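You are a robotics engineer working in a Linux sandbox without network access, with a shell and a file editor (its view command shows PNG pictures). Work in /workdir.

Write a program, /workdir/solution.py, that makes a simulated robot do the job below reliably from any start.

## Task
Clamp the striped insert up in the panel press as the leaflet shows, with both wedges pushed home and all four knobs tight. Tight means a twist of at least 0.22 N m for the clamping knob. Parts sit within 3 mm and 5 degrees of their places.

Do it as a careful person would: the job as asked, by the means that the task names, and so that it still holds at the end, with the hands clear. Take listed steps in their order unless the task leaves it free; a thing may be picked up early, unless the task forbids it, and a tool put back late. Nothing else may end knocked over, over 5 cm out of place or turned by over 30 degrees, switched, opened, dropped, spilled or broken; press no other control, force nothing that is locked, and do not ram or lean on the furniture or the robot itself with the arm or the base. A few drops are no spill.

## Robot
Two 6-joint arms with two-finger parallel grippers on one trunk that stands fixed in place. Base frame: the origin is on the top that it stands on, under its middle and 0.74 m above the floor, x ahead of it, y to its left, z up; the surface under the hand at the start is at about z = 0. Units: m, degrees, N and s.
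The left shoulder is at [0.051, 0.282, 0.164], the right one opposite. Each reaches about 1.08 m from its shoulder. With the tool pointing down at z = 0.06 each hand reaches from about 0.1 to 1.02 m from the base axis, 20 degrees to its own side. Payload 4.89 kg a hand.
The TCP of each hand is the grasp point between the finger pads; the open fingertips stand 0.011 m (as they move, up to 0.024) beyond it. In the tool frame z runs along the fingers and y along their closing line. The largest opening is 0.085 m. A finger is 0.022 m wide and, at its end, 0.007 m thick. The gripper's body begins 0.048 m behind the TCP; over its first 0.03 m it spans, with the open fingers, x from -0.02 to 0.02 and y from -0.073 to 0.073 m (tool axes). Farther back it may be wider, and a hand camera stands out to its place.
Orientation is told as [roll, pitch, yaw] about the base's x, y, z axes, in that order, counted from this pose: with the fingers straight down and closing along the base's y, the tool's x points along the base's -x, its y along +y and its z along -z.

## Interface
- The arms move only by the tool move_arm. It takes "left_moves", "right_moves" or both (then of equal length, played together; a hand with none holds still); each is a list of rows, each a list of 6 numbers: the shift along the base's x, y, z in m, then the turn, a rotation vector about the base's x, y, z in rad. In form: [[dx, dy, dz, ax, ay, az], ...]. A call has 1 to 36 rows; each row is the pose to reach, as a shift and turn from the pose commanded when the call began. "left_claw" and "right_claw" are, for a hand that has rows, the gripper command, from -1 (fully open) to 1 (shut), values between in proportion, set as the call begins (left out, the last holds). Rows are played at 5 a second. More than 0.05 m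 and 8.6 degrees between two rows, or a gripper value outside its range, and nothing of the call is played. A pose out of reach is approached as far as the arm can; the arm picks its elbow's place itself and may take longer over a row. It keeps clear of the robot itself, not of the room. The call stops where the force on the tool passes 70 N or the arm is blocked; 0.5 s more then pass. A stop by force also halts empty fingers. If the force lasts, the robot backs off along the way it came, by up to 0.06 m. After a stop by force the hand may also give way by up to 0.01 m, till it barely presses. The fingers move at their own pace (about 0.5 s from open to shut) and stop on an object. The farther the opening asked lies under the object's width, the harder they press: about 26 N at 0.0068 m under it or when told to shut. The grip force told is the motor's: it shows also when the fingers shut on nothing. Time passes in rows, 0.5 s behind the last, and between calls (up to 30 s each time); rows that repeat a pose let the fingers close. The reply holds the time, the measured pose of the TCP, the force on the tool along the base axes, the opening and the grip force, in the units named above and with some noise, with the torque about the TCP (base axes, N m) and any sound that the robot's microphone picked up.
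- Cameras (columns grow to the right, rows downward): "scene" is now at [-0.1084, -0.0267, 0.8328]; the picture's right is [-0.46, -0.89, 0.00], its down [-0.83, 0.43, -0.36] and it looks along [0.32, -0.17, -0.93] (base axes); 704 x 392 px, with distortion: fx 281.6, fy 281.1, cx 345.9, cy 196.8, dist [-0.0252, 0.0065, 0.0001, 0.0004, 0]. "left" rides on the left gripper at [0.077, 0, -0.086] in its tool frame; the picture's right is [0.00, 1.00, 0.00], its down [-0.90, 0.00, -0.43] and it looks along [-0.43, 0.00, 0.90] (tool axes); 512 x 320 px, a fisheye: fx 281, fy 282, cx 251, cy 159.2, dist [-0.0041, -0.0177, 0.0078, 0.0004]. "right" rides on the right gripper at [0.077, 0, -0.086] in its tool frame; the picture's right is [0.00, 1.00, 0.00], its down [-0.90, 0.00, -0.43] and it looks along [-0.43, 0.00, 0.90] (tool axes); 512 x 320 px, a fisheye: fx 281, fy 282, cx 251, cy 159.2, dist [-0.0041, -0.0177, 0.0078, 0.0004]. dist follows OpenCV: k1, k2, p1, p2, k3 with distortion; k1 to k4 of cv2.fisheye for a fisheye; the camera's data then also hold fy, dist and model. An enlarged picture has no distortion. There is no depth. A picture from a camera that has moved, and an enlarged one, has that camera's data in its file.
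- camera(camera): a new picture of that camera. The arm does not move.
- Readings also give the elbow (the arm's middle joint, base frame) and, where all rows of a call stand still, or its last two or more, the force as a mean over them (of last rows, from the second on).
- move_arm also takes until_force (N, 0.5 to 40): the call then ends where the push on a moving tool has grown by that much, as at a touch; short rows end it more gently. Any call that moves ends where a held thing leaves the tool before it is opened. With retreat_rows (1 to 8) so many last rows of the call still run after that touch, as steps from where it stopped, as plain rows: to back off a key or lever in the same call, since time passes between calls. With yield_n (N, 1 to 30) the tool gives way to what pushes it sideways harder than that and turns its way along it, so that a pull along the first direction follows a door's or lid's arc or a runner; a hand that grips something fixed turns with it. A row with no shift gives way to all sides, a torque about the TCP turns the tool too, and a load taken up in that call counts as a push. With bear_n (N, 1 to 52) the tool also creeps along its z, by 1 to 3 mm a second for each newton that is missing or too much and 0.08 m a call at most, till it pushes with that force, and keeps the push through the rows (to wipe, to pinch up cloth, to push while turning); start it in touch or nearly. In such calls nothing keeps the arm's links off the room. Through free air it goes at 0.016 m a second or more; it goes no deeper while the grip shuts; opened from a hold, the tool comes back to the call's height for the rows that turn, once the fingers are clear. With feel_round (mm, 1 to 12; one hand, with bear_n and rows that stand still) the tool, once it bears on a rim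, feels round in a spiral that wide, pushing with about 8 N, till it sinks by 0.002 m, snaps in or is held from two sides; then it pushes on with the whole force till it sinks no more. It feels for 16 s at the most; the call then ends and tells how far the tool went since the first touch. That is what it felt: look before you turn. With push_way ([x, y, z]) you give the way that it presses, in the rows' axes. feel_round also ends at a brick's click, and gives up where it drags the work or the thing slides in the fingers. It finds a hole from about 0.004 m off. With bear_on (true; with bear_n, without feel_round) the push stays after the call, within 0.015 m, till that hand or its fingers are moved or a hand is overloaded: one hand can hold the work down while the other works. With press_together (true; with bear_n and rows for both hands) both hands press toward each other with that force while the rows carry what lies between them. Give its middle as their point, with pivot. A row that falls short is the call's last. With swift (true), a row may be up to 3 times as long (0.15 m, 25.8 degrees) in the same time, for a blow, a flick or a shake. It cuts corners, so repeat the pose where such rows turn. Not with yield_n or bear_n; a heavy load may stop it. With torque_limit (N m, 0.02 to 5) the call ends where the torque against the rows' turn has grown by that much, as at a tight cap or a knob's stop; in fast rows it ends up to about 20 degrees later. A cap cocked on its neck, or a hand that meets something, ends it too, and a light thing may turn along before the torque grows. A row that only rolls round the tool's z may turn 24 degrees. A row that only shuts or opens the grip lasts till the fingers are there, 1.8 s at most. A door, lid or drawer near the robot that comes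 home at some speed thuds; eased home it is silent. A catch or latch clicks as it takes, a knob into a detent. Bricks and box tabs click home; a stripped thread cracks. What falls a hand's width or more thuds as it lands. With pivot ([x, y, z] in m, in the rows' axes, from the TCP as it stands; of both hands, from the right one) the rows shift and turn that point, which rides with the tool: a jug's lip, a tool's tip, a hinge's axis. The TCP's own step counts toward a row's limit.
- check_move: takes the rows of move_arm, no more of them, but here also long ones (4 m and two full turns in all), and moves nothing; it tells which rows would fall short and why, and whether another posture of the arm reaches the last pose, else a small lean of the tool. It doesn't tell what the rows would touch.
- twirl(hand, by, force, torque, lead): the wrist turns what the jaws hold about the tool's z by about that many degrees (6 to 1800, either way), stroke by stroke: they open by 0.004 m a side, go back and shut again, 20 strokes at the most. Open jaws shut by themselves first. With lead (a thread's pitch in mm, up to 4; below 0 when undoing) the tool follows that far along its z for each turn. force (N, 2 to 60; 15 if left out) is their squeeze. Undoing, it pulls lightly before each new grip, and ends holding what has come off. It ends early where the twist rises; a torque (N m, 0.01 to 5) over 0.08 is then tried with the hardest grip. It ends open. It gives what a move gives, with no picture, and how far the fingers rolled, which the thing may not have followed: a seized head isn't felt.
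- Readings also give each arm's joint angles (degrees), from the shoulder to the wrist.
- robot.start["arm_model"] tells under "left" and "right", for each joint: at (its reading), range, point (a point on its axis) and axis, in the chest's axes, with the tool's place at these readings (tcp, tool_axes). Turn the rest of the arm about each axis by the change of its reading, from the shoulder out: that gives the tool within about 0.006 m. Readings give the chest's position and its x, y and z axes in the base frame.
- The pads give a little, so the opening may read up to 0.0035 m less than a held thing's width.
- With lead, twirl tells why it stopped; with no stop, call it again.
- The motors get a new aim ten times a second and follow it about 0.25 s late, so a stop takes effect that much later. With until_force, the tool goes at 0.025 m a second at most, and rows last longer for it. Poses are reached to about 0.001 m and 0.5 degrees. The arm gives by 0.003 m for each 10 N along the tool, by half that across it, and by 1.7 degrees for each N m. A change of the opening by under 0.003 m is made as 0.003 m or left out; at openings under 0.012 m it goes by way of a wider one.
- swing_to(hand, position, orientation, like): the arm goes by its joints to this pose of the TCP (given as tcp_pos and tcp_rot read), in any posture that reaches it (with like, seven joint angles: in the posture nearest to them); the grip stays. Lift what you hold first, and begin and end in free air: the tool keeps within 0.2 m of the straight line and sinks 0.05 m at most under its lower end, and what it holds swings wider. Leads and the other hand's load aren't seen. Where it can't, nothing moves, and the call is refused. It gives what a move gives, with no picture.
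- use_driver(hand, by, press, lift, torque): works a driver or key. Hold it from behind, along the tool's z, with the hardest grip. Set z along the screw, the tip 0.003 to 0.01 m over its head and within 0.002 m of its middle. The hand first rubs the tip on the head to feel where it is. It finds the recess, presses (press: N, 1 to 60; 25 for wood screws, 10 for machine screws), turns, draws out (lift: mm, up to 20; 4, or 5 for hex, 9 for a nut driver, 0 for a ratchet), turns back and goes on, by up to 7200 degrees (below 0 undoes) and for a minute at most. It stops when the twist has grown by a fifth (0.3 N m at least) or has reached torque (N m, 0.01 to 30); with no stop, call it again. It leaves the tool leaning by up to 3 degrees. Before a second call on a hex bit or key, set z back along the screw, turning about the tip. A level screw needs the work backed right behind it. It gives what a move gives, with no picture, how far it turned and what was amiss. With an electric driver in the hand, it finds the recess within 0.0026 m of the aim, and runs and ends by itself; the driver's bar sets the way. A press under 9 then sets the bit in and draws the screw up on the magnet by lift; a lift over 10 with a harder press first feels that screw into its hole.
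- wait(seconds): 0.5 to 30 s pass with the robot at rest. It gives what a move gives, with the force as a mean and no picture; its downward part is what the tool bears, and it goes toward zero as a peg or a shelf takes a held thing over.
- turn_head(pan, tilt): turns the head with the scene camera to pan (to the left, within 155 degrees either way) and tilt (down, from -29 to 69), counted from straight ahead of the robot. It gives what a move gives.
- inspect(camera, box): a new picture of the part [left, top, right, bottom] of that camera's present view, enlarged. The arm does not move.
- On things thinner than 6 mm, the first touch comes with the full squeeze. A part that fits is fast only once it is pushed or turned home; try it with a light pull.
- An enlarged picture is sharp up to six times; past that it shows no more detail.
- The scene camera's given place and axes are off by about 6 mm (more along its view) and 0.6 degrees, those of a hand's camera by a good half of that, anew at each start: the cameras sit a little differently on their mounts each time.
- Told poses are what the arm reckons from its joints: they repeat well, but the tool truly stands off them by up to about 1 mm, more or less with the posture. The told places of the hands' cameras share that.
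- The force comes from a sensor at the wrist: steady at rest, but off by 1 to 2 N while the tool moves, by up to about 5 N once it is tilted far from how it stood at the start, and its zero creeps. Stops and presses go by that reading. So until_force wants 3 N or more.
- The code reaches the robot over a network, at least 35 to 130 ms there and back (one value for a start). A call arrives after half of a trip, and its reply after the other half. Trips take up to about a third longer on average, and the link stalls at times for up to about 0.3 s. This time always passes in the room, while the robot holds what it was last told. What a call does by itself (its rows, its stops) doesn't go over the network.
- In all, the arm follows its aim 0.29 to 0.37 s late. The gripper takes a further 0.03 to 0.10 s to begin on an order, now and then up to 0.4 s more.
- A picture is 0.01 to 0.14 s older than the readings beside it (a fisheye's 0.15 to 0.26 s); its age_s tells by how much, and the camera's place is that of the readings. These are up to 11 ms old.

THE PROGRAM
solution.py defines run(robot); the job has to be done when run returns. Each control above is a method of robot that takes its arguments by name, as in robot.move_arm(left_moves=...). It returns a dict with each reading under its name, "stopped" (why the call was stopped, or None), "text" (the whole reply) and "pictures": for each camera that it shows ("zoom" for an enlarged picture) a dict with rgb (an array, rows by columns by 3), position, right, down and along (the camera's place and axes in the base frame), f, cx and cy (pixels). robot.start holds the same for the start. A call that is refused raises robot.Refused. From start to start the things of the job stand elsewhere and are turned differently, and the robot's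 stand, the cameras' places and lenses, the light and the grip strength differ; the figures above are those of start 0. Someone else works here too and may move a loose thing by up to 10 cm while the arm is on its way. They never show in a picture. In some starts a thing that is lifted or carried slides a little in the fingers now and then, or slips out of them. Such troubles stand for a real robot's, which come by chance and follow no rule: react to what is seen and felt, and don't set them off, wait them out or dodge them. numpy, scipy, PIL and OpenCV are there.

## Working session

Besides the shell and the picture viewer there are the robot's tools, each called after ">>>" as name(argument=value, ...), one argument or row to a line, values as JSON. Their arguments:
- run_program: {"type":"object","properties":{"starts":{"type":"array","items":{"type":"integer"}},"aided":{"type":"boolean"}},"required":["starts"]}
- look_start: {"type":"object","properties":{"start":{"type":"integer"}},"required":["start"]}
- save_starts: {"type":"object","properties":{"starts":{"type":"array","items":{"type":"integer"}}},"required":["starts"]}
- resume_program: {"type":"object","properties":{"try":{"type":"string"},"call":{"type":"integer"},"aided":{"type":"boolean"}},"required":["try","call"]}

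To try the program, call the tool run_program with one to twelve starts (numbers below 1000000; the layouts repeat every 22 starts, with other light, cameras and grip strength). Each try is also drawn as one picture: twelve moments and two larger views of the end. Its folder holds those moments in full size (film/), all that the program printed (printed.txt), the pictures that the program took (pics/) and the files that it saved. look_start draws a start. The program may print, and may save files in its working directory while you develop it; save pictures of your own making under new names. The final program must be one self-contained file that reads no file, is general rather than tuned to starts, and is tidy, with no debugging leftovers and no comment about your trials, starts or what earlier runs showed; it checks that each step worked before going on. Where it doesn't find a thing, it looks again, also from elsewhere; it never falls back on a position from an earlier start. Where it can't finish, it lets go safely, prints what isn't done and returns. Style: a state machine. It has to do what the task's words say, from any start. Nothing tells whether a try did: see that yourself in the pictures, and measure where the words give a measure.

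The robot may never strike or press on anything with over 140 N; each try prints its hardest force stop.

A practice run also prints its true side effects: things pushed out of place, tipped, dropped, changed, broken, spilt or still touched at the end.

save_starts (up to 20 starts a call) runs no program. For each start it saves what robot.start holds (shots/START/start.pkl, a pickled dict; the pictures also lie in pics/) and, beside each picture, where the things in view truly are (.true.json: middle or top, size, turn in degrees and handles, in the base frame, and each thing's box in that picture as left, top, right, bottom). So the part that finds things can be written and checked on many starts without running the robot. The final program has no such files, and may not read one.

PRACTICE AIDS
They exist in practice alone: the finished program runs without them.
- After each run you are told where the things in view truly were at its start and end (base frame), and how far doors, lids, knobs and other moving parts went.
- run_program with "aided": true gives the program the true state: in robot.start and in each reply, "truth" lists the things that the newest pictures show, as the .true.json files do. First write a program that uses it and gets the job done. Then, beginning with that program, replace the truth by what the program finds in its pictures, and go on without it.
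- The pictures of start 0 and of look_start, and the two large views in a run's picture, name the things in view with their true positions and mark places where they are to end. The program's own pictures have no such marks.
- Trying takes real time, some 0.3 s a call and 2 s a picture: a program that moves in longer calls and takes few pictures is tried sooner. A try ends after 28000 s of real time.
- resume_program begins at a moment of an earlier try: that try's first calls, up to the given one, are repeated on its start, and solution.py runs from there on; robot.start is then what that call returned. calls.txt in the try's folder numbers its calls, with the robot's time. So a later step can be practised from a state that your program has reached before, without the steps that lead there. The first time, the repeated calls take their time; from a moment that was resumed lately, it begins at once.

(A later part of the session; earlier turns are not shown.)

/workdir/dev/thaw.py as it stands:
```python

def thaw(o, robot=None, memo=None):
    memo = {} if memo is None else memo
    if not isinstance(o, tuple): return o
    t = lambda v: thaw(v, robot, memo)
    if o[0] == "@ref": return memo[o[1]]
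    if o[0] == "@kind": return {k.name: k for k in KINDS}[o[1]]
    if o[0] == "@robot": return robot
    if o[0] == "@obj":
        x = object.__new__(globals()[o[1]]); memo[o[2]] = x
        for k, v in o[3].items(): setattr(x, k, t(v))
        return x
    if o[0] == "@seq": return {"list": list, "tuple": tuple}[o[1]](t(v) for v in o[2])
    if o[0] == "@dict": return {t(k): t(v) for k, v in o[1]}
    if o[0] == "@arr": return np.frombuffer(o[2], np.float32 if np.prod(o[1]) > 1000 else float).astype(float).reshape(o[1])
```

>>> run_program(
  starts=[0,2,6,17],
)

```text
start 0: the program ran to its end; ended at 407 s after 260 calls; force stops 2, the hardest at 109 N; side effects: none; picture: runs/013_start0/film.png
truly, at the start (base frame, m): maple stave middle [0.202, -0.32, 0.007], turned 131.0 degrees; walnut strip middle [0.189, -0.193, 0.007], turned 175.0 degrees; padauk stave middle [0.317, -0.277, 0.007], turned -87.0 degrees; walnut strip middle [0.419, -0.334, 0.007], turned -99.0 degrees; maple stave middle [0.463, -0.103, 0.007], turned -87.0 degrees; pressure bar middle [0.511, -0.419, 0.006], turned 119.0 degrees; wedge middle [0.592, 0.216, 0.006], turned -72.0 degrees; caul middle [0.293, 0.101, 0.01], turned -92.0 degrees; wedge middle [0.473, 0.252, 0.006], turned -91.0 degrees; caul middle [0.333, 0.156, 0.01], turned -85.0 degrees; thick washer middle [0.21, 0.208, 0.013], turned -90.0 degrees; thick washer middle [0.259, 0.21, 0.013], turned -87.0 degrees; thick washer middle [0.33, 0.208, 0.013], turned -90.0 degrees; thick washer middle [0.373, 0.209, 0.013], turned -94.0 degrees; clamping knob middle [0.291, 0.299, 0.012], turned -126.0 degrees; clamping knob middle [0.071, 0.141, 0.012], turned 101.0 degrees
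truly, at the end (base frame, m): maple stave middle [0.365, -0.07, 0.031], turned -90.0 degrees; walnut strip middle [0.341, -0.069, 0.031], turned 90.0 degrees; padauk stave middle [0.317, -0.07, 0.031], turned -90.0 degrees; walnut strip middle [0.293, -0.07, 0.031], turned -90.0 degrees; maple stave middle [0.269, -0.07, 0.031], turned -90.0 degrees; pressure bar middle [0.242, -0.07, 0.03], turned 90.0 degrees; wedge middle [0.592, 0.216, 0.006], turned -72.0 degrees; caul middle [0.293, 0.101, 0.01], turned -92.0 degrees; wedge middle [0.222, -0.167, 0.03], turned -94.0 degrees; caul middle [0.333, 0.156, 0.01], turned -85.0 degrees; thick washer middle [0.21, 0.208, 0.013], turned -90.0 degrees; thick washer middle [0.259, 0.21, 0.013], turned -87.0 degrees; thick washer middle [0.33, 0.208, 0.013], turned -90.0 degrees; thick washer middle [0.373, 0.209, 0.013], turned -94.0 degrees; clamping knob middle [0.291, 0.299, 0.012], turned -126.0 degrees; clamping knob middle [0.071, 0.141, 0.012], turned 101.0 degrees
approach: the arm was stopped on its way: stopped in row 17 (left hand): the force on the tool passed its limit at 109 N (the readings are from after the stop); the commanded pose is now the measured one
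search: the arm was stopped on its way: stopped in row 3 (left hand): the force on the tool passed its limit at 70 N (the readings are from after the stop); the commanded pose is now the measured one
search: the arm was stopped on its way: None
recover: the hand was stopped: None

start 2: the program ran to its end; ended at 496 s after 329 calls; force stops 0; side effects: pp caul0 is still touched; picture: runs/013_start2/film.png
truly, at the start (base frame, m): maple stave middle [0.205, -0.328, 0.007], turned -86.0 degrees; walnut strip middle [0.255, -0.352, 0.007], turned -90.0 degrees; padauk stave middle [0.303, -0.344, 0.007], turned -93.0 degrees; walnut strip middle [0.371, -0.38, 0.007], turned -83.0 degrees; maple stave middle [0.426, -0.356, 0.007], turned 92.0 degrees; pressure bar middle [0.474, -0.352, 0.006], turned -90.0 degrees; wedge middle [0.22, 0.211, 0.006], turned 22.0 degrees; caul middle [0.362, 0.013, 0.01], turned -88.0 degrees; wedge middle [0.56, 0.21, 0.006], turned -76.0 degrees; caul middle [0.325, 0.108, 0.01], turned -90.0 degrees; thick washer middle [0.21, 0.158, 0.013], turned -90.0 degrees; thick washer middle [0.282, 0.156, 0.013], turned -93.0 degrees; thick washer middle [0.33, 0.158, 0.013], turned -90.0 degrees; thick washer middle [0.401, 0.157, 0.013], turned -87.0 degrees; clamping knob middle [0.161, 0.312, 0.012], turned 116.0 degrees; clamping knob middle [0.351, 0.212, 0.012], turned 96.0 degrees
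truly, at the end (base frame, m): maple stave middle [0.27, -0.12, 0.031], turned -90.0 degrees; walnut strip middle [0.294, -0.12, 0.031], turned -90.0 degrees; padauk stave middle [0.317, -0.119, 0.031], turned -90.0 degrees; walnut strip middle [0.341, -0.119, 0.031], turned -90.0 degrees; maple stave middle [0.365, -0.12, 0.031], turned 90.0 degrees; pressure bar middle [0.243, -0.12, 0.03], turned -90.0 degrees; wedge middle [0.226, -0.177, 0.031], turned -94.0 degrees; caul middle [0.362, 0.013, 0.01], turned -88.0 degrees; wedge middle [0.225, -0.058, 0.03], turned 94.0 degrees; caul middle [0.305, -0.18, 0.048], turned -90.0 degrees; thick washer middle [0.21, 0.158, 0.013], turned -90.0 degrees; thick washer middle [0.282, 0.156, 0.013], turned -93.0 degrees; thick washer middle [0.33, 0.158, 0.013], turned -90.0 degrees; thick washer middle [0.401, 0.157, 0.013], turned -87.0 degrees; clamping knob middle [0.161, 0.312, 0.012], turned 116.0 degrees; clamping knob middle [0.351, 0.212, 0.012], turned 96.0 degrees
wedge at 96.6 F [ 0.3 -0.4 -0.3] stopped in row 24 (left hand): the force on the tool changed by as much as was asked; the commanded pose now lies on the row's line, as far along as the tool got
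wedge at 96.4 F [ 0.2 -0.7  0.1] stopped in row 25 (left hand): the force on the tool changed by as much as was asked; the commanded pose now lies on the row's line, as far along as the tool got
drive_wedges: the hand was stopped: None
draw_clear: row 1 steps farther than a row can; nothing moved
recover: row 1 steps farther than a row can; nothing moved
recover: row 1 steps farther than a row can; nothing moved
recover: row 1 steps farther than a row can; nothing moved

start 6: the program ran to its end; ended at 510 s after 308 calls; force stops 0; side effects: pp caul0 is still touched; picture: runs/013_start6/film.png
truly, at the start (base frame, m): maple stave middle [0.05, -0.236, 0.007], turned 176.0 degrees; walnut strip middle [0.242, -0.365, 0.007], turned -90.0 degrees; padauk stave middle [0.304, -0.391, 0.007], turned -96.0 degrees; walnut strip middle [0.366, -0.321, 0.007], turned -89.0 degrees; maple stave middle [0.41, -0.332, 0.007], turned 92.0 degrees; pressure bar middle [0.465, -0.376, 0.006], turned -84.0 degrees; wedge middle [0.429, 0.089, 0.006], turned 167.0 degrees; caul middle [0.34, 0.034, 0.01], turned -86.0 degrees; wedge middle [0.164, 0.266, 0.006], turned -148.0 degrees; caul middle [0.298, 0.34, 0.01], turned 177.0 degrees; thick washer middle [0.21, 0.158, 0.013], turned -90.0 degrees; thick washer middle [0.27, 0.158, 0.013], turned -90.0 degrees; thick washer middle [0.33, 0.158, 0.013], turned -90.0 degrees; thick washer middle [0.39, 0.158, 0.013], turned -90.0 degrees; clamping knob middle [0.097, 0.059, 0.012], turned 101.0 degrees; clamping knob middle [0.157, 0.016, 0.012], turned 76.0 degrees
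truly, at the end (base frame, m): maple stave middle [0.365, -0.12, 0.031], turned 90.0 degrees; walnut strip middle [0.341, -0.12, 0.031], turned -90.0 degrees; padauk stave middle [0.317, -0.12, 0.031], turned -90.0 degrees; walnut strip middle [0.293, -0.121, 0.031], turned -90.0 degrees; maple stave middle [0.269, -0.121, 0.031], turned 90.0 degrees; pressure bar middle [0.243, -0.121, 0.03], turned -90.0 degrees; wedge middle [0.222, -0.217, 0.03], turned -94.0 degrees; caul middle [0.284, -0.18, 0.065], turned -90.0 degrees; wedge middle [0.225, -0.059, 0.03], turned 94.0 degrees; caul middle [0.298, 0.34, 0.01], turned 177.0 degrees; thick washer middle [0.21, 0.158, 0.013], turned -90.0 degrees; thick washer middle [0.27, 0.158, 0.013], turned -90.0 degrees; thick washer middle [0.33, 0.158, 0.013], turned -90.0 degrees; thick washer middle [0.39, 0.158, 0.013], turned -90.0 degrees; clamping knob middle [0.097, 0.059, 0.012], turned 101.0 degrees; clamping knob middle [0.157, 0.016, 0.012], turned 76.0 degrees
pick: the fingers didn't shut on the padauk stave
wedge at 96.2 F [-0.2  0.7 -0.3] stopped in row 24 (right hand): the force on the tool changed by as much as was asked; the commanded pose now lies on the row's line, as far along as the tool got
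drive_wedges: no clear way leads there
seat: the caul doesn't go down

start 17: the program ran to its end; ended at 422 s after 258 calls; force stops 3, the hardest at 168 N; side effects: none; picture: runs/013_start17/film.png
truly, at the start (base frame, m): maple stave middle [0.049, -0.237, 0.007], turned -159.0 degrees; walnut strip middle [0.203, -0.34, 0.007], turned -100.0 degrees; padauk stave middle [0.456, -0.141, 0.007], turned -90.0 degrees; walnut strip middle [0.32, -0.314, 0.007], turned -118.0 degrees; maple stave middle [0.413, -0.362, 0.007], turned -91.0 degrees; pressure bar middle [0.441, -0.507, 0.006], turned 170.0 degrees; wedge middle [0.592, 0.156, 0.006], turned -154.0 degrees; caul middle [0.275, 0.018, 0.01], turned 94.0 degrees; wedge middle [0.305, 0.32, 0.006], turned 110.0 degrees; caul middle [0.312, 0.095, 0.01], turned -82.0 degrees; thick washer middle [0.212, 0.161, 0.013], turned -94.0 degrees; thick washer middle [0.276, 0.156, 0.013], turned -88.0 degrees; thick washer middle [0.33, 0.158, 0.013], turned -90.0 degrees; thick washer middle [0.383, 0.157, 0.013], turned -84.0 degrees; clamping knob middle [0.015, 0.215, 0.012], turned 174.0 degrees; clamping knob middle [0.065, 0.071, 0.012], turned 168.0 degrees
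truly, at the end (base frame, m): maple stave middle [0.269, -0.12, 0.031], turned -90.0 degrees; walnut strip middle [0.293, -0.119, 0.031], turned -90.0 degrees; padauk stave middle [0.317, -0.12, 0.031], turned -90.0 degrees; walnut strip middle [0.341, -0.121, 0.031], turned -90.0 degrees; maple stave middle [0.365, -0.12, 0.031], turned -90.0 degrees; pressure bar middle [0.242, -0.119, 0.03], turned -90.0 degrees; wedge middle [0.592, 0.156, 0.006], turned -154.0 degrees; caul middle [0.275, 0.018, 0.01], turned 94.0 degrees; wedge middle [0.222, -0.217, 0.03], turned -94.0 degrees; caul middle [0.312, 0.095, 0.01], turned -82.0 degrees; thick washer middle [0.212, 0.161, 0.013], turned -94.0 degrees; thick washer middle [0.276, 0.156, 0.013], turned -88.0 degrees; thick washer middle [0.33, 0.158, 0.013], turned -90.0 degrees; thick washer middle [0.383, 0.157, 0.013], turned -84.0 degrees; clamping knob middle [0.015, 0.215, 0.012], turned 174.0 degrees; clamping knob middle [0.065, 0.071, 0.012], turned 168.0 degrees
approach: the arm was stopped on its way: stopped in row 20 (left hand): the force on the tool passed its limit at 114 N (the readings are from after the stop); the commanded pose is now the measured one
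approach: the arm was stopped on its way: stopped in row 4 (left hand): the force on the tool passed its limit at 168 N (the readings are from after the stop); the commanded pose is now the measured one
approach: the arm was stopped on its way: None
recover: the hand was stopped: None
```

```bash
cd /workdir && ls && wc -l src/* dev/* && cat build.sh resume.py
```

```text
build.sh
dev
mont.py
pics
resume.py
runs
shots
solution.py
src
start0
   63 src/0_head.py
  194 src/1_shapes.py
  179 src/2_arm.py
  390 src/3_vision.py
  114 src/4_plan.py
  526 src/5_job.py
   44 dev/base0.py
   86 dev/debug.py
   36 dev/exp1.py
   24 dev/exp2.py
   11 dev/exp3.py
   16 dev/exp4.py
   28 dev/lib.py
   76 dev/meas.py
   65 dev/meas2.py
    7 dev/t_leaf.py
   18 dev/t_survey.py
   15 dev/thaw.py
   28 dev/u.py
 1920 total
#!/bin/bash
# ./build.sh [extra files]: concatenates src/*.py and extras into solution.py
cd /workdir; cat src/*.py "$@" > solution.py; python3 -c "import ast;ast.parse(open('/workdir/solution.py').read())"
# python3 resume.py runs/X/state_N_name.pkl [extra.py]: builds a solution.py that goes on from that state
import sys,os,base64,zlib,re
f=sys.argv[1]; n,name=re.search(r'state_(\d+)_(\w+)\.pkl',f).groups()
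blob=base64.b64encode(zlib.compress(open(f,'rb').read())).decode()
open('/tmp/res.py','w').write(open('/workdir/dev/thaw.py').read()+f"""
import base64, zlib
CALLS[0] = {n}
def _run(robot):
    job = thaw(pickle.loads(zlib.decompress(base64.b64decode('{blob}'))), robot); JOB[0] = job
    if 'experiment' in globals(): return experiment(job)
    job.run(getattr(job, '{name}'))
""")
os.system('/workdir/build.sh /workdir/dev/debug.py /tmp/res.py '+' '.join(sys.argv[2:]))
print('resume at call',n)
```

```bash
cd /workdir && cat src/0_head.py src/1_shapes.py src/2_arm.py
```

```text
"""Load the panel press as its leaflet shows and clamp it up."""
import copy
import itertools
import math
from dataclasses import dataclass, field

import cv2
import numpy as np
from scipy import ndimage
from scipy.spatial.transform import Rotation

HANDS = ("left", "right")


class Trouble(Exception):
    """A step did not go as it should."""


def wrap(angle, period=360.0):
    return (angle + period / 2) % period - period / 2


def turn_z(yaw):
    c, s = math.cos(math.radians(yaw)), math.sin(math.radians(yaw))
    return np.array([[c, -s, 0.0], [s, c, 0.0], [0.0, 0.0, 1.0]])


def to_world(frame, points):
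    """Points of a level frame (x, y, yaw), 2-D or 3-D, in the base frame."""
    points = np.asarray(points, float)
    n = points.shape[-1]
    return points @ turn_z(frame[2])[:n, :n].T + np.array([frame[0], frame[1], 0.0])[:n]


def to_local(frame, points):
    points = np.asarray(points, float)
    n = points.shape[-1]
    return (points - np.array([frame[0], frame[1], 0.0])[:n]) @ turn_z(frame[2])[:n, :n]


def compose(frame, inner):
    """A level frame that is given within another one, in the base frame."""
    return np.array([*to_world(frame, inner[:2]), frame[2] + inner[2]])


def relative(frame, other):
    """A level frame as seen from another one."""
    return np.array([*to_local(frame, other[:2]), wrap(other[2] - frame[2])])


def inverse(frame):
    return relative(frame, np.zeros(3))


def level(pose):
    """The level frame of a pose (x, y, z, yaw)."""
    return np.array([pose[0], pose[1], pose[3]])


def pose_at(frame, z):
    return np.array([frame[0], frame[1], z, frame[2]])


# ---------------------------------------------------------------- shapes

def box(x0, x1, y0, y1):
    return np.array([(x0, y0), (x1, y0), (x1, y1), (x0, y1)], float)


def ring(radius, count, centre=(0.0, 0.0)):
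    angles = np.arange(count) * 2 * np.pi / count
    return np.column_stack([np.cos(angles), np.sin(angles)]) * np.reshape(radius, (-1, 1)) + centre


def mirrored(outline):
    return (outline * [1, -1])[::-1]


def along_outline(outline, spacing):
    """Points on a counter-clockwise outline, and the outward normal at each."""
    points, normals = [], []
    for a, b in zip(outline, np.roll(outline, -1, axis=0)):
        length = np.linalg.norm(b - a)
        count = max(1, round(length / spacing))
        points.append(a + np.outer((np.arange(count) + 0.5) / count, b - a))
        normals.append(np.tile([(b - a)[1] / length, (a - b)[0] / length], (count, 1)))
    return np.vstack(points), np.vstack(normals)


@dataclass
class Prism:
    """An upright convex body."""
    outline: np.ndarray
    foot: float
    top: float

    def placed(self, frame, lift=0.0):
        return Prism(to_world(frame, self.outline), self.foot + lift, self.top + lift)

    def hides(self, eye, points, margin=0.001):
        """Which of the points it covers, seen from the eye."""
        edges = np.roll(self.outline, -1, axis=0) - self.outline
        normals = np.column_stack([edges[:, 1], -edges[:, 0], 0 * edges[:, 0]])
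        normals /= np.linalg.norm(normals, axis=1)[:, None]
        offsets = np.r_[(normals[:, :2] * self.outline).sum(1), self.top, -self.foot] + margin
        normals = np.vstack([normals, [0, 0, 1], [0, 0, -1]])
        rate = (points - eye) @ normals.T
        rate[abs(rate) < 1e-9] = 1e-9
        share = (offsets - normals @ eye) / rate
        enter = np.where(rate < 0, share, 0).max(1)
        return enter < np.minimum(np.where(rate > 0, share, 1).min(1), 1)

    def roof(self):
        """Points on its top: close together on the rim, farther apart within."""
        middle = self.outline.mean(0)
        rim = along_outline(self.outline, 0.002)[0]
        count = math.ceil(np.linalg.norm(rim - middle, axis=1).min() / 0.006)
        rings = [middle + (rim[::3] - middle) * share for share in np.arange(count) / count]
        return np.insert(np.vstack([self.outline, rim, *rings]), 2, self.top, axis=1)


class Edges:
    """Points on the edges of a model, with normals that point out of the material.

    Where a side faces the eye, its lower edge shows and its upper one is a mere crease.
    A plain model has one colour throughout.
    """

    def __init__(self, plain=True):
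        self.plain = plain
        self.points, self.normals = np.zeros((0, 3)), np.zeros((0, 3))
        self.lower, self.upper = np.zeros(0, bool), np.zeros(0, bool)

    def add(self, outline, top, foot=None, spacing=0.005):
        points, normals = along_outline(outline, spacing)
        for z, lower in ((top, False), (foot, True)):
            if z is not None:
                self.points = np.vstack([self.points, np.insert(points, 2, z, axis=1)])
                self.normals = np.vstack([self.normals, np.insert(normals, 2, 0.0, axis=1)])
                self.lower = np.r_[self.lower, np.full(len(points), lower)]
                self.upper = np.r_[self.upper, np.full(len(points), foot is not None and not lower)]
        return self

    def keep(self, which):
        self.points, self.normals = self.points[which], self.normals[which]
        self.lower, self.upper = self.lower[which], self.upper[which]


@dataclass(eq=False)
class Kind:
    """A kind of part. Its frame lies in the middle of its underside, x along its length."""
    name: str
    count: int
    outline: np.ndarray
    height: float
    tint: tuple = None
    period: float = 180.0
    edges: Edges = field(default_factory=Edges)

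    @property
    def length(self):
        return float(np.ptp(self.outline[:, 0]))

    @property
    def width(self):
        return float(np.ptp(self.outline[:, 1]))

    def span(self, x):
        """The width that fingers meet at this place along it."""
        if self is WEDGE:
            return 0.015 + (x + 0.008) / 7
        return 0.0325 if self is KNOB else self.width


def wooden(name, count, outline, height, tint, period=180.0):
    """tint: log ratios of red to green, green to blue and green to the bench's green."""
    spacing = 0.002 if period == 360 else 0.003
    return Kind(name, count, outline, height, tint, period, Edges().add(outline, height, 0.0, spacing))


MAPLE = wooden("maple stave", 2, box(-0.085, 0.085, -0.017, 0.017), 0.014, (0.14, 0.23, 0.72))
PADAUK = wooden("padauk stave", 1, box(-0.085, 0.085, -0.017, 0.017), 0.014, (0.78, 0.25, -0.20))
WALNUT = wooden("walnut strip", 2, box(-0.085, 0.085, -0.007, 0.007), 0.014, (0.31, 0.20, -0.19))
BAR = wooden("pressure bar", 1, box(-0.085, 0.085, -0.010, 0.010), 0.012, (-0.42, -0.34, 0.14))
CAUL = wooden("caul", 2, box(-0.119, 0.119, -0.012, 0.012), 0.020, (0.28, 0.49, 0.55))
WEDGE = wooden("wedge", 2, np.array([(-0.035, -0.005), (0.035, -0.01), (0.035, 0.01), (-0.035, 0.005)]),
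               0.012, (0.29, 0.51, 0.48), period=360.0)
WASHER = Kind("washer", 4, ring(0.012, 40), 0.003, period=1.0)
KNOB = Kind("knob", 4, ring(0.018, 6), 0.024, period=60.0)
KINDS = (MAPLE, PADAUK, WALNUT, BAR, CAUL, WEDGE, WASHER, KNOB)

STUD_X, STUD_Y, STUD_TOP = 0.104, 0.060, 0.0685
PLATE_TOP, FENCE_TOP, FENCE_X = 0.024, 0.035, 0.078
RAIL_TOP = 0.011
STAR = ring(0.0165 + 0.0015 * np.cos(np.arange(48) * np.pi / 4), 48)

for _x in (-STUD_X, STUD_X):
    CAUL.edges.add(ring(0.005, 16, (_x, 0.0))[::-1], CAUL.height)
WASHER.edges.add(WASHER.outline, WASHER.height).add(ring(0.00425, 24)[::-1], WASHER.height)
KNOB.edges.add(STAR, KNOB.height).add(ring(0.005, 48)[::-1], KNOB.height)

# The press. Its frame lies on the bench amid the four studs, x towards the back fence.
PLATE = box(-0.122, 0.124, -0.114, 0.114)
SIDE_FENCE = box(-0.066, 0.092, 0.086, 0.097)
BLOCK = np.array([(-0.118, 0.041), (-0.0837, 0.041), (-0.091, 0.092), (-0.118, 0.092)])
STUDS = [(x, y) for x in (STUD_X, -STUD_X) for y in (STUD_Y, -STUD_Y)]
PRESS_BODY = [Prism(PLATE, 0.0, PLATE_TOP),
              Prism(box(FENCE_X, 0.092, -0.097, 0.097), PLATE_TOP, FENCE_TOP),
              *(Prism(o, PLATE_TOP, FENCE_TOP) for o in (SIDE_FENCE, mirrored(SIDE_FENCE))),
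              *(Prism(o, PLATE_TOP, 0.036) for o in (BLOCK, mirrored(BLOCK))),
              *(Prism(ring(0.0042, 8, stud), PLATE_TOP, STUD_TOP) for stud in STUDS)]
PRESS_EDGES = Edges(plain=False).add(PLATE, PLATE_TOP).add(
    np.array([(-0.066, -0.097), (0.092, -0.097), (0.092, 0.097), (-0.066, 0.097),
              (-0.066, 0.086), (FENCE_X, 0.086), (FENCE_X, -0.086), (-0.066, -0.086)]),
    FENCE_TOP, PLATE_TOP, 0.004)
for _outline in (BLOCK, mirrored(BLOCK)):
    PRESS_EDGES.add(_outline, 0.036, PLATE_TOP, 0.003)
for _stud in STUDS:
    PRESS_EDGES.add(ring(0.0031, 12, _stud), STUD_TOP)

# The leaflet: an A3 card that leans back from its foot.
LEAFLET_WIDTH = 0.42
LEAFLET_SHADE = Prism(box(0.0, 0.6, -LEAFLET_WIDTH / 2, LEAFLET_WIDTH / 2), 0.0, 0.03)
LEAFLET_POINTS = np.array([(0.16 * share, y, 0.25 * share) for share in np.linspace(0, 1, 50)
                           for y in np.linspace(-LEAFLET_WIDTH / 2, LEAFLET_WIDTH / 2, 60)])

# The robot's camera post: its round foot, its bracket and its column.
POST = [Prism(ring(0.052, 12), 0.0, 0.02), Prism(box(-0.12, 0.073, -0.027, 0.027), 0.0, 0.107),
        Prism(box(-0.15, 0.035, -0.022, 0.022), 0.0, 0.6)]


@dataclass(eq=False)
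class Part:
    """A part, with the level frame (x, y, yaw) and the height of its underside."""
    kind: Kind
    frame: np.ndarray
    z: float = 0.0
    score: float = 0.0
    pitch: float = 0.0

    @property
    def body(self):
        outline = ring(self.kind.length / 2, 12) if self.kind.tint is None else self.kind.outline
        return Prism(outline, 0.0, self.kind.height).placed(self.frame, self.z)

    @property
    def state(self):
        """x, y, z, yaw, pitch and roll."""
        return np.array([self.frame[0], self.frame[1], self.z, self.frame[2], self.pitch, 0.0])

    def placed(self, frame, lift=0.0):
        return Part(self.kind, compose(frame, self.frame), self.z + lift, self.score, self.pitch)

    def distance(self, point):
        return float(np.hypot(self.frame[0] - point[0], self.frame[1] - point[1]))


# ---------------------------------------------------------------- the arms

TOOL_DOWN = np.diag([-1.0, 1.0, -1.0])
FULL_OPENING = 0.085
ROLL_LIMIT = 168.0
WRIST_OFFSET = 0.134


def tip_length(opening):
    """How far the fingertips stand beyond the TCP at this opening."""
    return math.sqrt(0.0575 ** 2 - (opening / 2 - 0.0057) ** 2) - 0.033


def hand_boxes(opening):
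    """The hand in its level frame as boxes: x from, x to, |y| from, |y| to, underside over the TCP."""
    half, tip = opening / 2, -tip_length(opening)
    return np.array([(-0.011, 0.011, half, half + 0.007, tip),
                     (-0.011, 0.011, half, half + 0.013, tip + 0.007),
                     (-0.0195, 0.0195, half, half + 0.019, tip + 0.030),
                     (-0.0195, 0.0195, half, half + 0.032, tip + 0.040),
                     (-0.020, 0.020, 0.0, 0.060 + 0.3 * half, 0.048),
                     (-0.103, 0.040, 0.0, 0.022, 0.070),
                     (-0.040, 0.040, 0.0, 0.045, 0.078),
                     (-0.050, 0.050, 0.0, 0.050, 0.130)])


class Arm:
    """One arm with its fingers straight down. A pose is (x, y, z, yaw)."""

    def __init__(self, robot, hand):
        self.robot, self.hand = robot, hand
        self.side = 1.0 if hand == "left" else -1.0
        start = robot.start
        self.base = (np.array(start["chest position"])
                     + np.array(start["arm_model"][hand]["point"][0]))[:2]
        self.reply = start
        self.parked = False
        self.resync()
        self.lens = picture = start["pictures"][hand]
        self.eye = (picture["position"] - self.position) @ self.axes
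        self.eye_axes = np.array([picture[name] for name in ("right", "down", "along")]) @ self.axes
        self.mount = np.zeros(6)
        self.press = None

    def read(self, name):
        return self.reply[f"{self.hand}_{name}"]

    @property
    def position(self):
        return np.array(self.read("tcp_pos"), float)

    @property
    def axes(self):
        return Rotation.from_euler("xyz", self.read("tcp_rot"), degrees=True).as_matrix() @ TOOL_DOWN

    @property
    def pose(self):
        return self.unwound([*self.position, self.read("tcp_rot")[2]])

    @property
    def width(self):
        return self.read("width")

    @property
    def force(self):
        return np.array(self.read("wrist_force"), float)

    def resync(self):
        """Take the measured pose for the commanded one."""
        self.aim = self.pose
        self.aim_tilt = np.radians(self.read("tcp_rot")[:2])

    def heading(self, point):
        """The way the arm faces, and how far it stretches, with the TCP over this point."""
        dx, dy = point[0] - self.base[0], point[1] - self.base[1]
        reach = math.sqrt(max(dx * dx + dy * dy - WRIST_OFFSET ** 2, 1e-6))
        angle = math.degrees(math.atan2(dy, dx) + self.side * math.atan2(WRIST_OFFSET, reach))
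        return wrap(angle), reach

    def point_at(self, heading, reach):
        return to_world((*self.base, heading), [reach, -self.side * WRIST_OFFSET])

    def unwound(self, pose):
        """The same pose with the yaw that the wrist can come to without passing its stop."""
        heading = self.heading(pose)[0]
        return np.array([pose[0], pose[1], pose[2], heading + wrap(pose[3] - heading)])

    def roll(self, pose):
        return wrap(pose[3] - self.heading(pose)[0])

    def clear_of_itself(self, pose, boxes):
        """Whether these boxes of the hand and its load stay ahead of the arm's own shoulder."""
        corners = np.array([(x, sign * row[3]) for row in boxes for x in row[:2] for sign in (1, -1)])
        heading, reach = self.heading(pose)
        return reach + to_world((0, 0, pose[3] - heading), corners)[:, 0].min() > 0.07

    def arc(self, start, end, count=24):
        """Poses from start to end that go round the arm's own base."""
        a, b = (np.array([*self.heading(p), p[2], self.roll(p)]) for p in (start, end))
        path = []
        for share in np.arange(1, count + 1) / count:
            heading, reach, z, roll = a + share * (b - a)
            path.append(np.array([*self.point_at(heading, reach), z, heading + roll]))
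        return path

    def rows(self, path):
        rows = []
        for pose in path:
            turn = np.array([0.0, 0.0, math.radians(pose[3] - self.aim[3])])
            if abs(turn[2]) < 3.0:
                level = Rotation.from_rotvec([-self.aim_tilt[0], -self.aim_tilt[1], 0.0])
                turn = (Rotation.from_rotvec(turn) * level).as_rotvec()
            rows.append([float(v) for v in (*(np.asarray(pose[:3]) - self.aim[:3]), *turn)])
        return rows

    def spaced(self, path, step):
        """The path in even rows, none longer than step."""
        path = np.array([self.aim, *path], float)
        moves = np.diff(path, axis=0)
        cost = np.maximum(np.linalg.norm(moves[:, :3], axis=1) / step, abs(moves[:, 3]) / 7.8)
        along = np.r_[0.0, np.cumsum(cost + 1e-9)]
        marks = np.linspace(0, along[-1], max(1, math.ceil(along[-1] - 1e-6)) + 1)[1:]
        return list(np.column_stack([np.interp(marks, along, column) for column in path.T]))

    def shortfall(self, path):
        """Why the arm could not follow this path, or None."""
        reply = self.robot.check_move(**{f"{self.hand}_moves": self.rows(path)})
        return reply.get(f"{self.hand} hand would fall short")

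    def send(self, path, opening=None, **options):
        """One call of move_arm. True if it ran to its end."""
        if opening is not None:
            options[f"{self.hand}_claw"] = float(np.clip(1 - 2 * opening / FULL_OPENING, -1, 1))
        self.reply = self.robot.move_arm(**{f"{self.hand}_moves": self.rows(path)}, **options)
        self.aim, self.aim_tilt = np.array(path[-1], float), np.zeros(2)
        done = not self.reply["stopped"] and np.linalg.norm(self.position - self.aim[:3]) < 0.004
        if not done:
            self.resync()
        return done

    def follow(self, path, step=0.045, hold=0, **options):
        path = self.spaced(path, step)
        path += [path[-1]] * hold
        while path:
            count = 1
            while count < min(36, len(path)) and abs(path[count][3] - self.aim[3]) < 165:
                count += 1
            if not self.send(path[:count], **options):
                return False
            path = path[count:]
        return True

    def line(self, pose, **options):
        return self.follow([self.unwound(pose)], **options)

    def wait(self, seconds=0.5):
        self.reply = self.robot.wait(seconds=seconds)

    def raised(self, heading, reach):
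        """A pose high over everything; the heading is counted outward."""
        return np.array([*self.point_at(self.side * heading, reach), 0.38, self.side * heading])

    def look(self, points):
        """An enlarged picture from the hand's camera that takes in these points."""
        local = ((points - self.position) @ self.axes - self.eye) @ self.eye_axes.T
        off = np.hypot(local[:, 0], local[:, 1]) + 1e-9
        pixels = self.lens["f"] * local[:, :2] * (np.arctan2(off, local[:, 2]) / off)[:, None]
        pixels += self.lens["cx"], self.lens["cy"]
        size = np.array(self.lens["rgb"].shape[1::-1])
        low, high = np.clip(pixels.min(0), 0, size - 80), np.clip(pixels.max(0), 0, size)
        corners = [int(v) for v in (*low, *np.maximum(high, low + 80))]
        picture = self.robot.inspect(camera=self.hand, box=corners)["pictures"]["zoom"]
        fingers = [Prism(flip(box(*row[:4])), row[4], 0.078).placed(level(self.pose), self.position[2])
                   for row in hand_boxes(self.width)[:5] for flip in (np.array, mirrored)]
        axes = np.array([picture[name] for name in ("right", "down", "along")])
        eye = self.position + self.eye @ self.eye_axes.T @ axes
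        return View({**picture, "position": eye}, self.mount, fingers)
```

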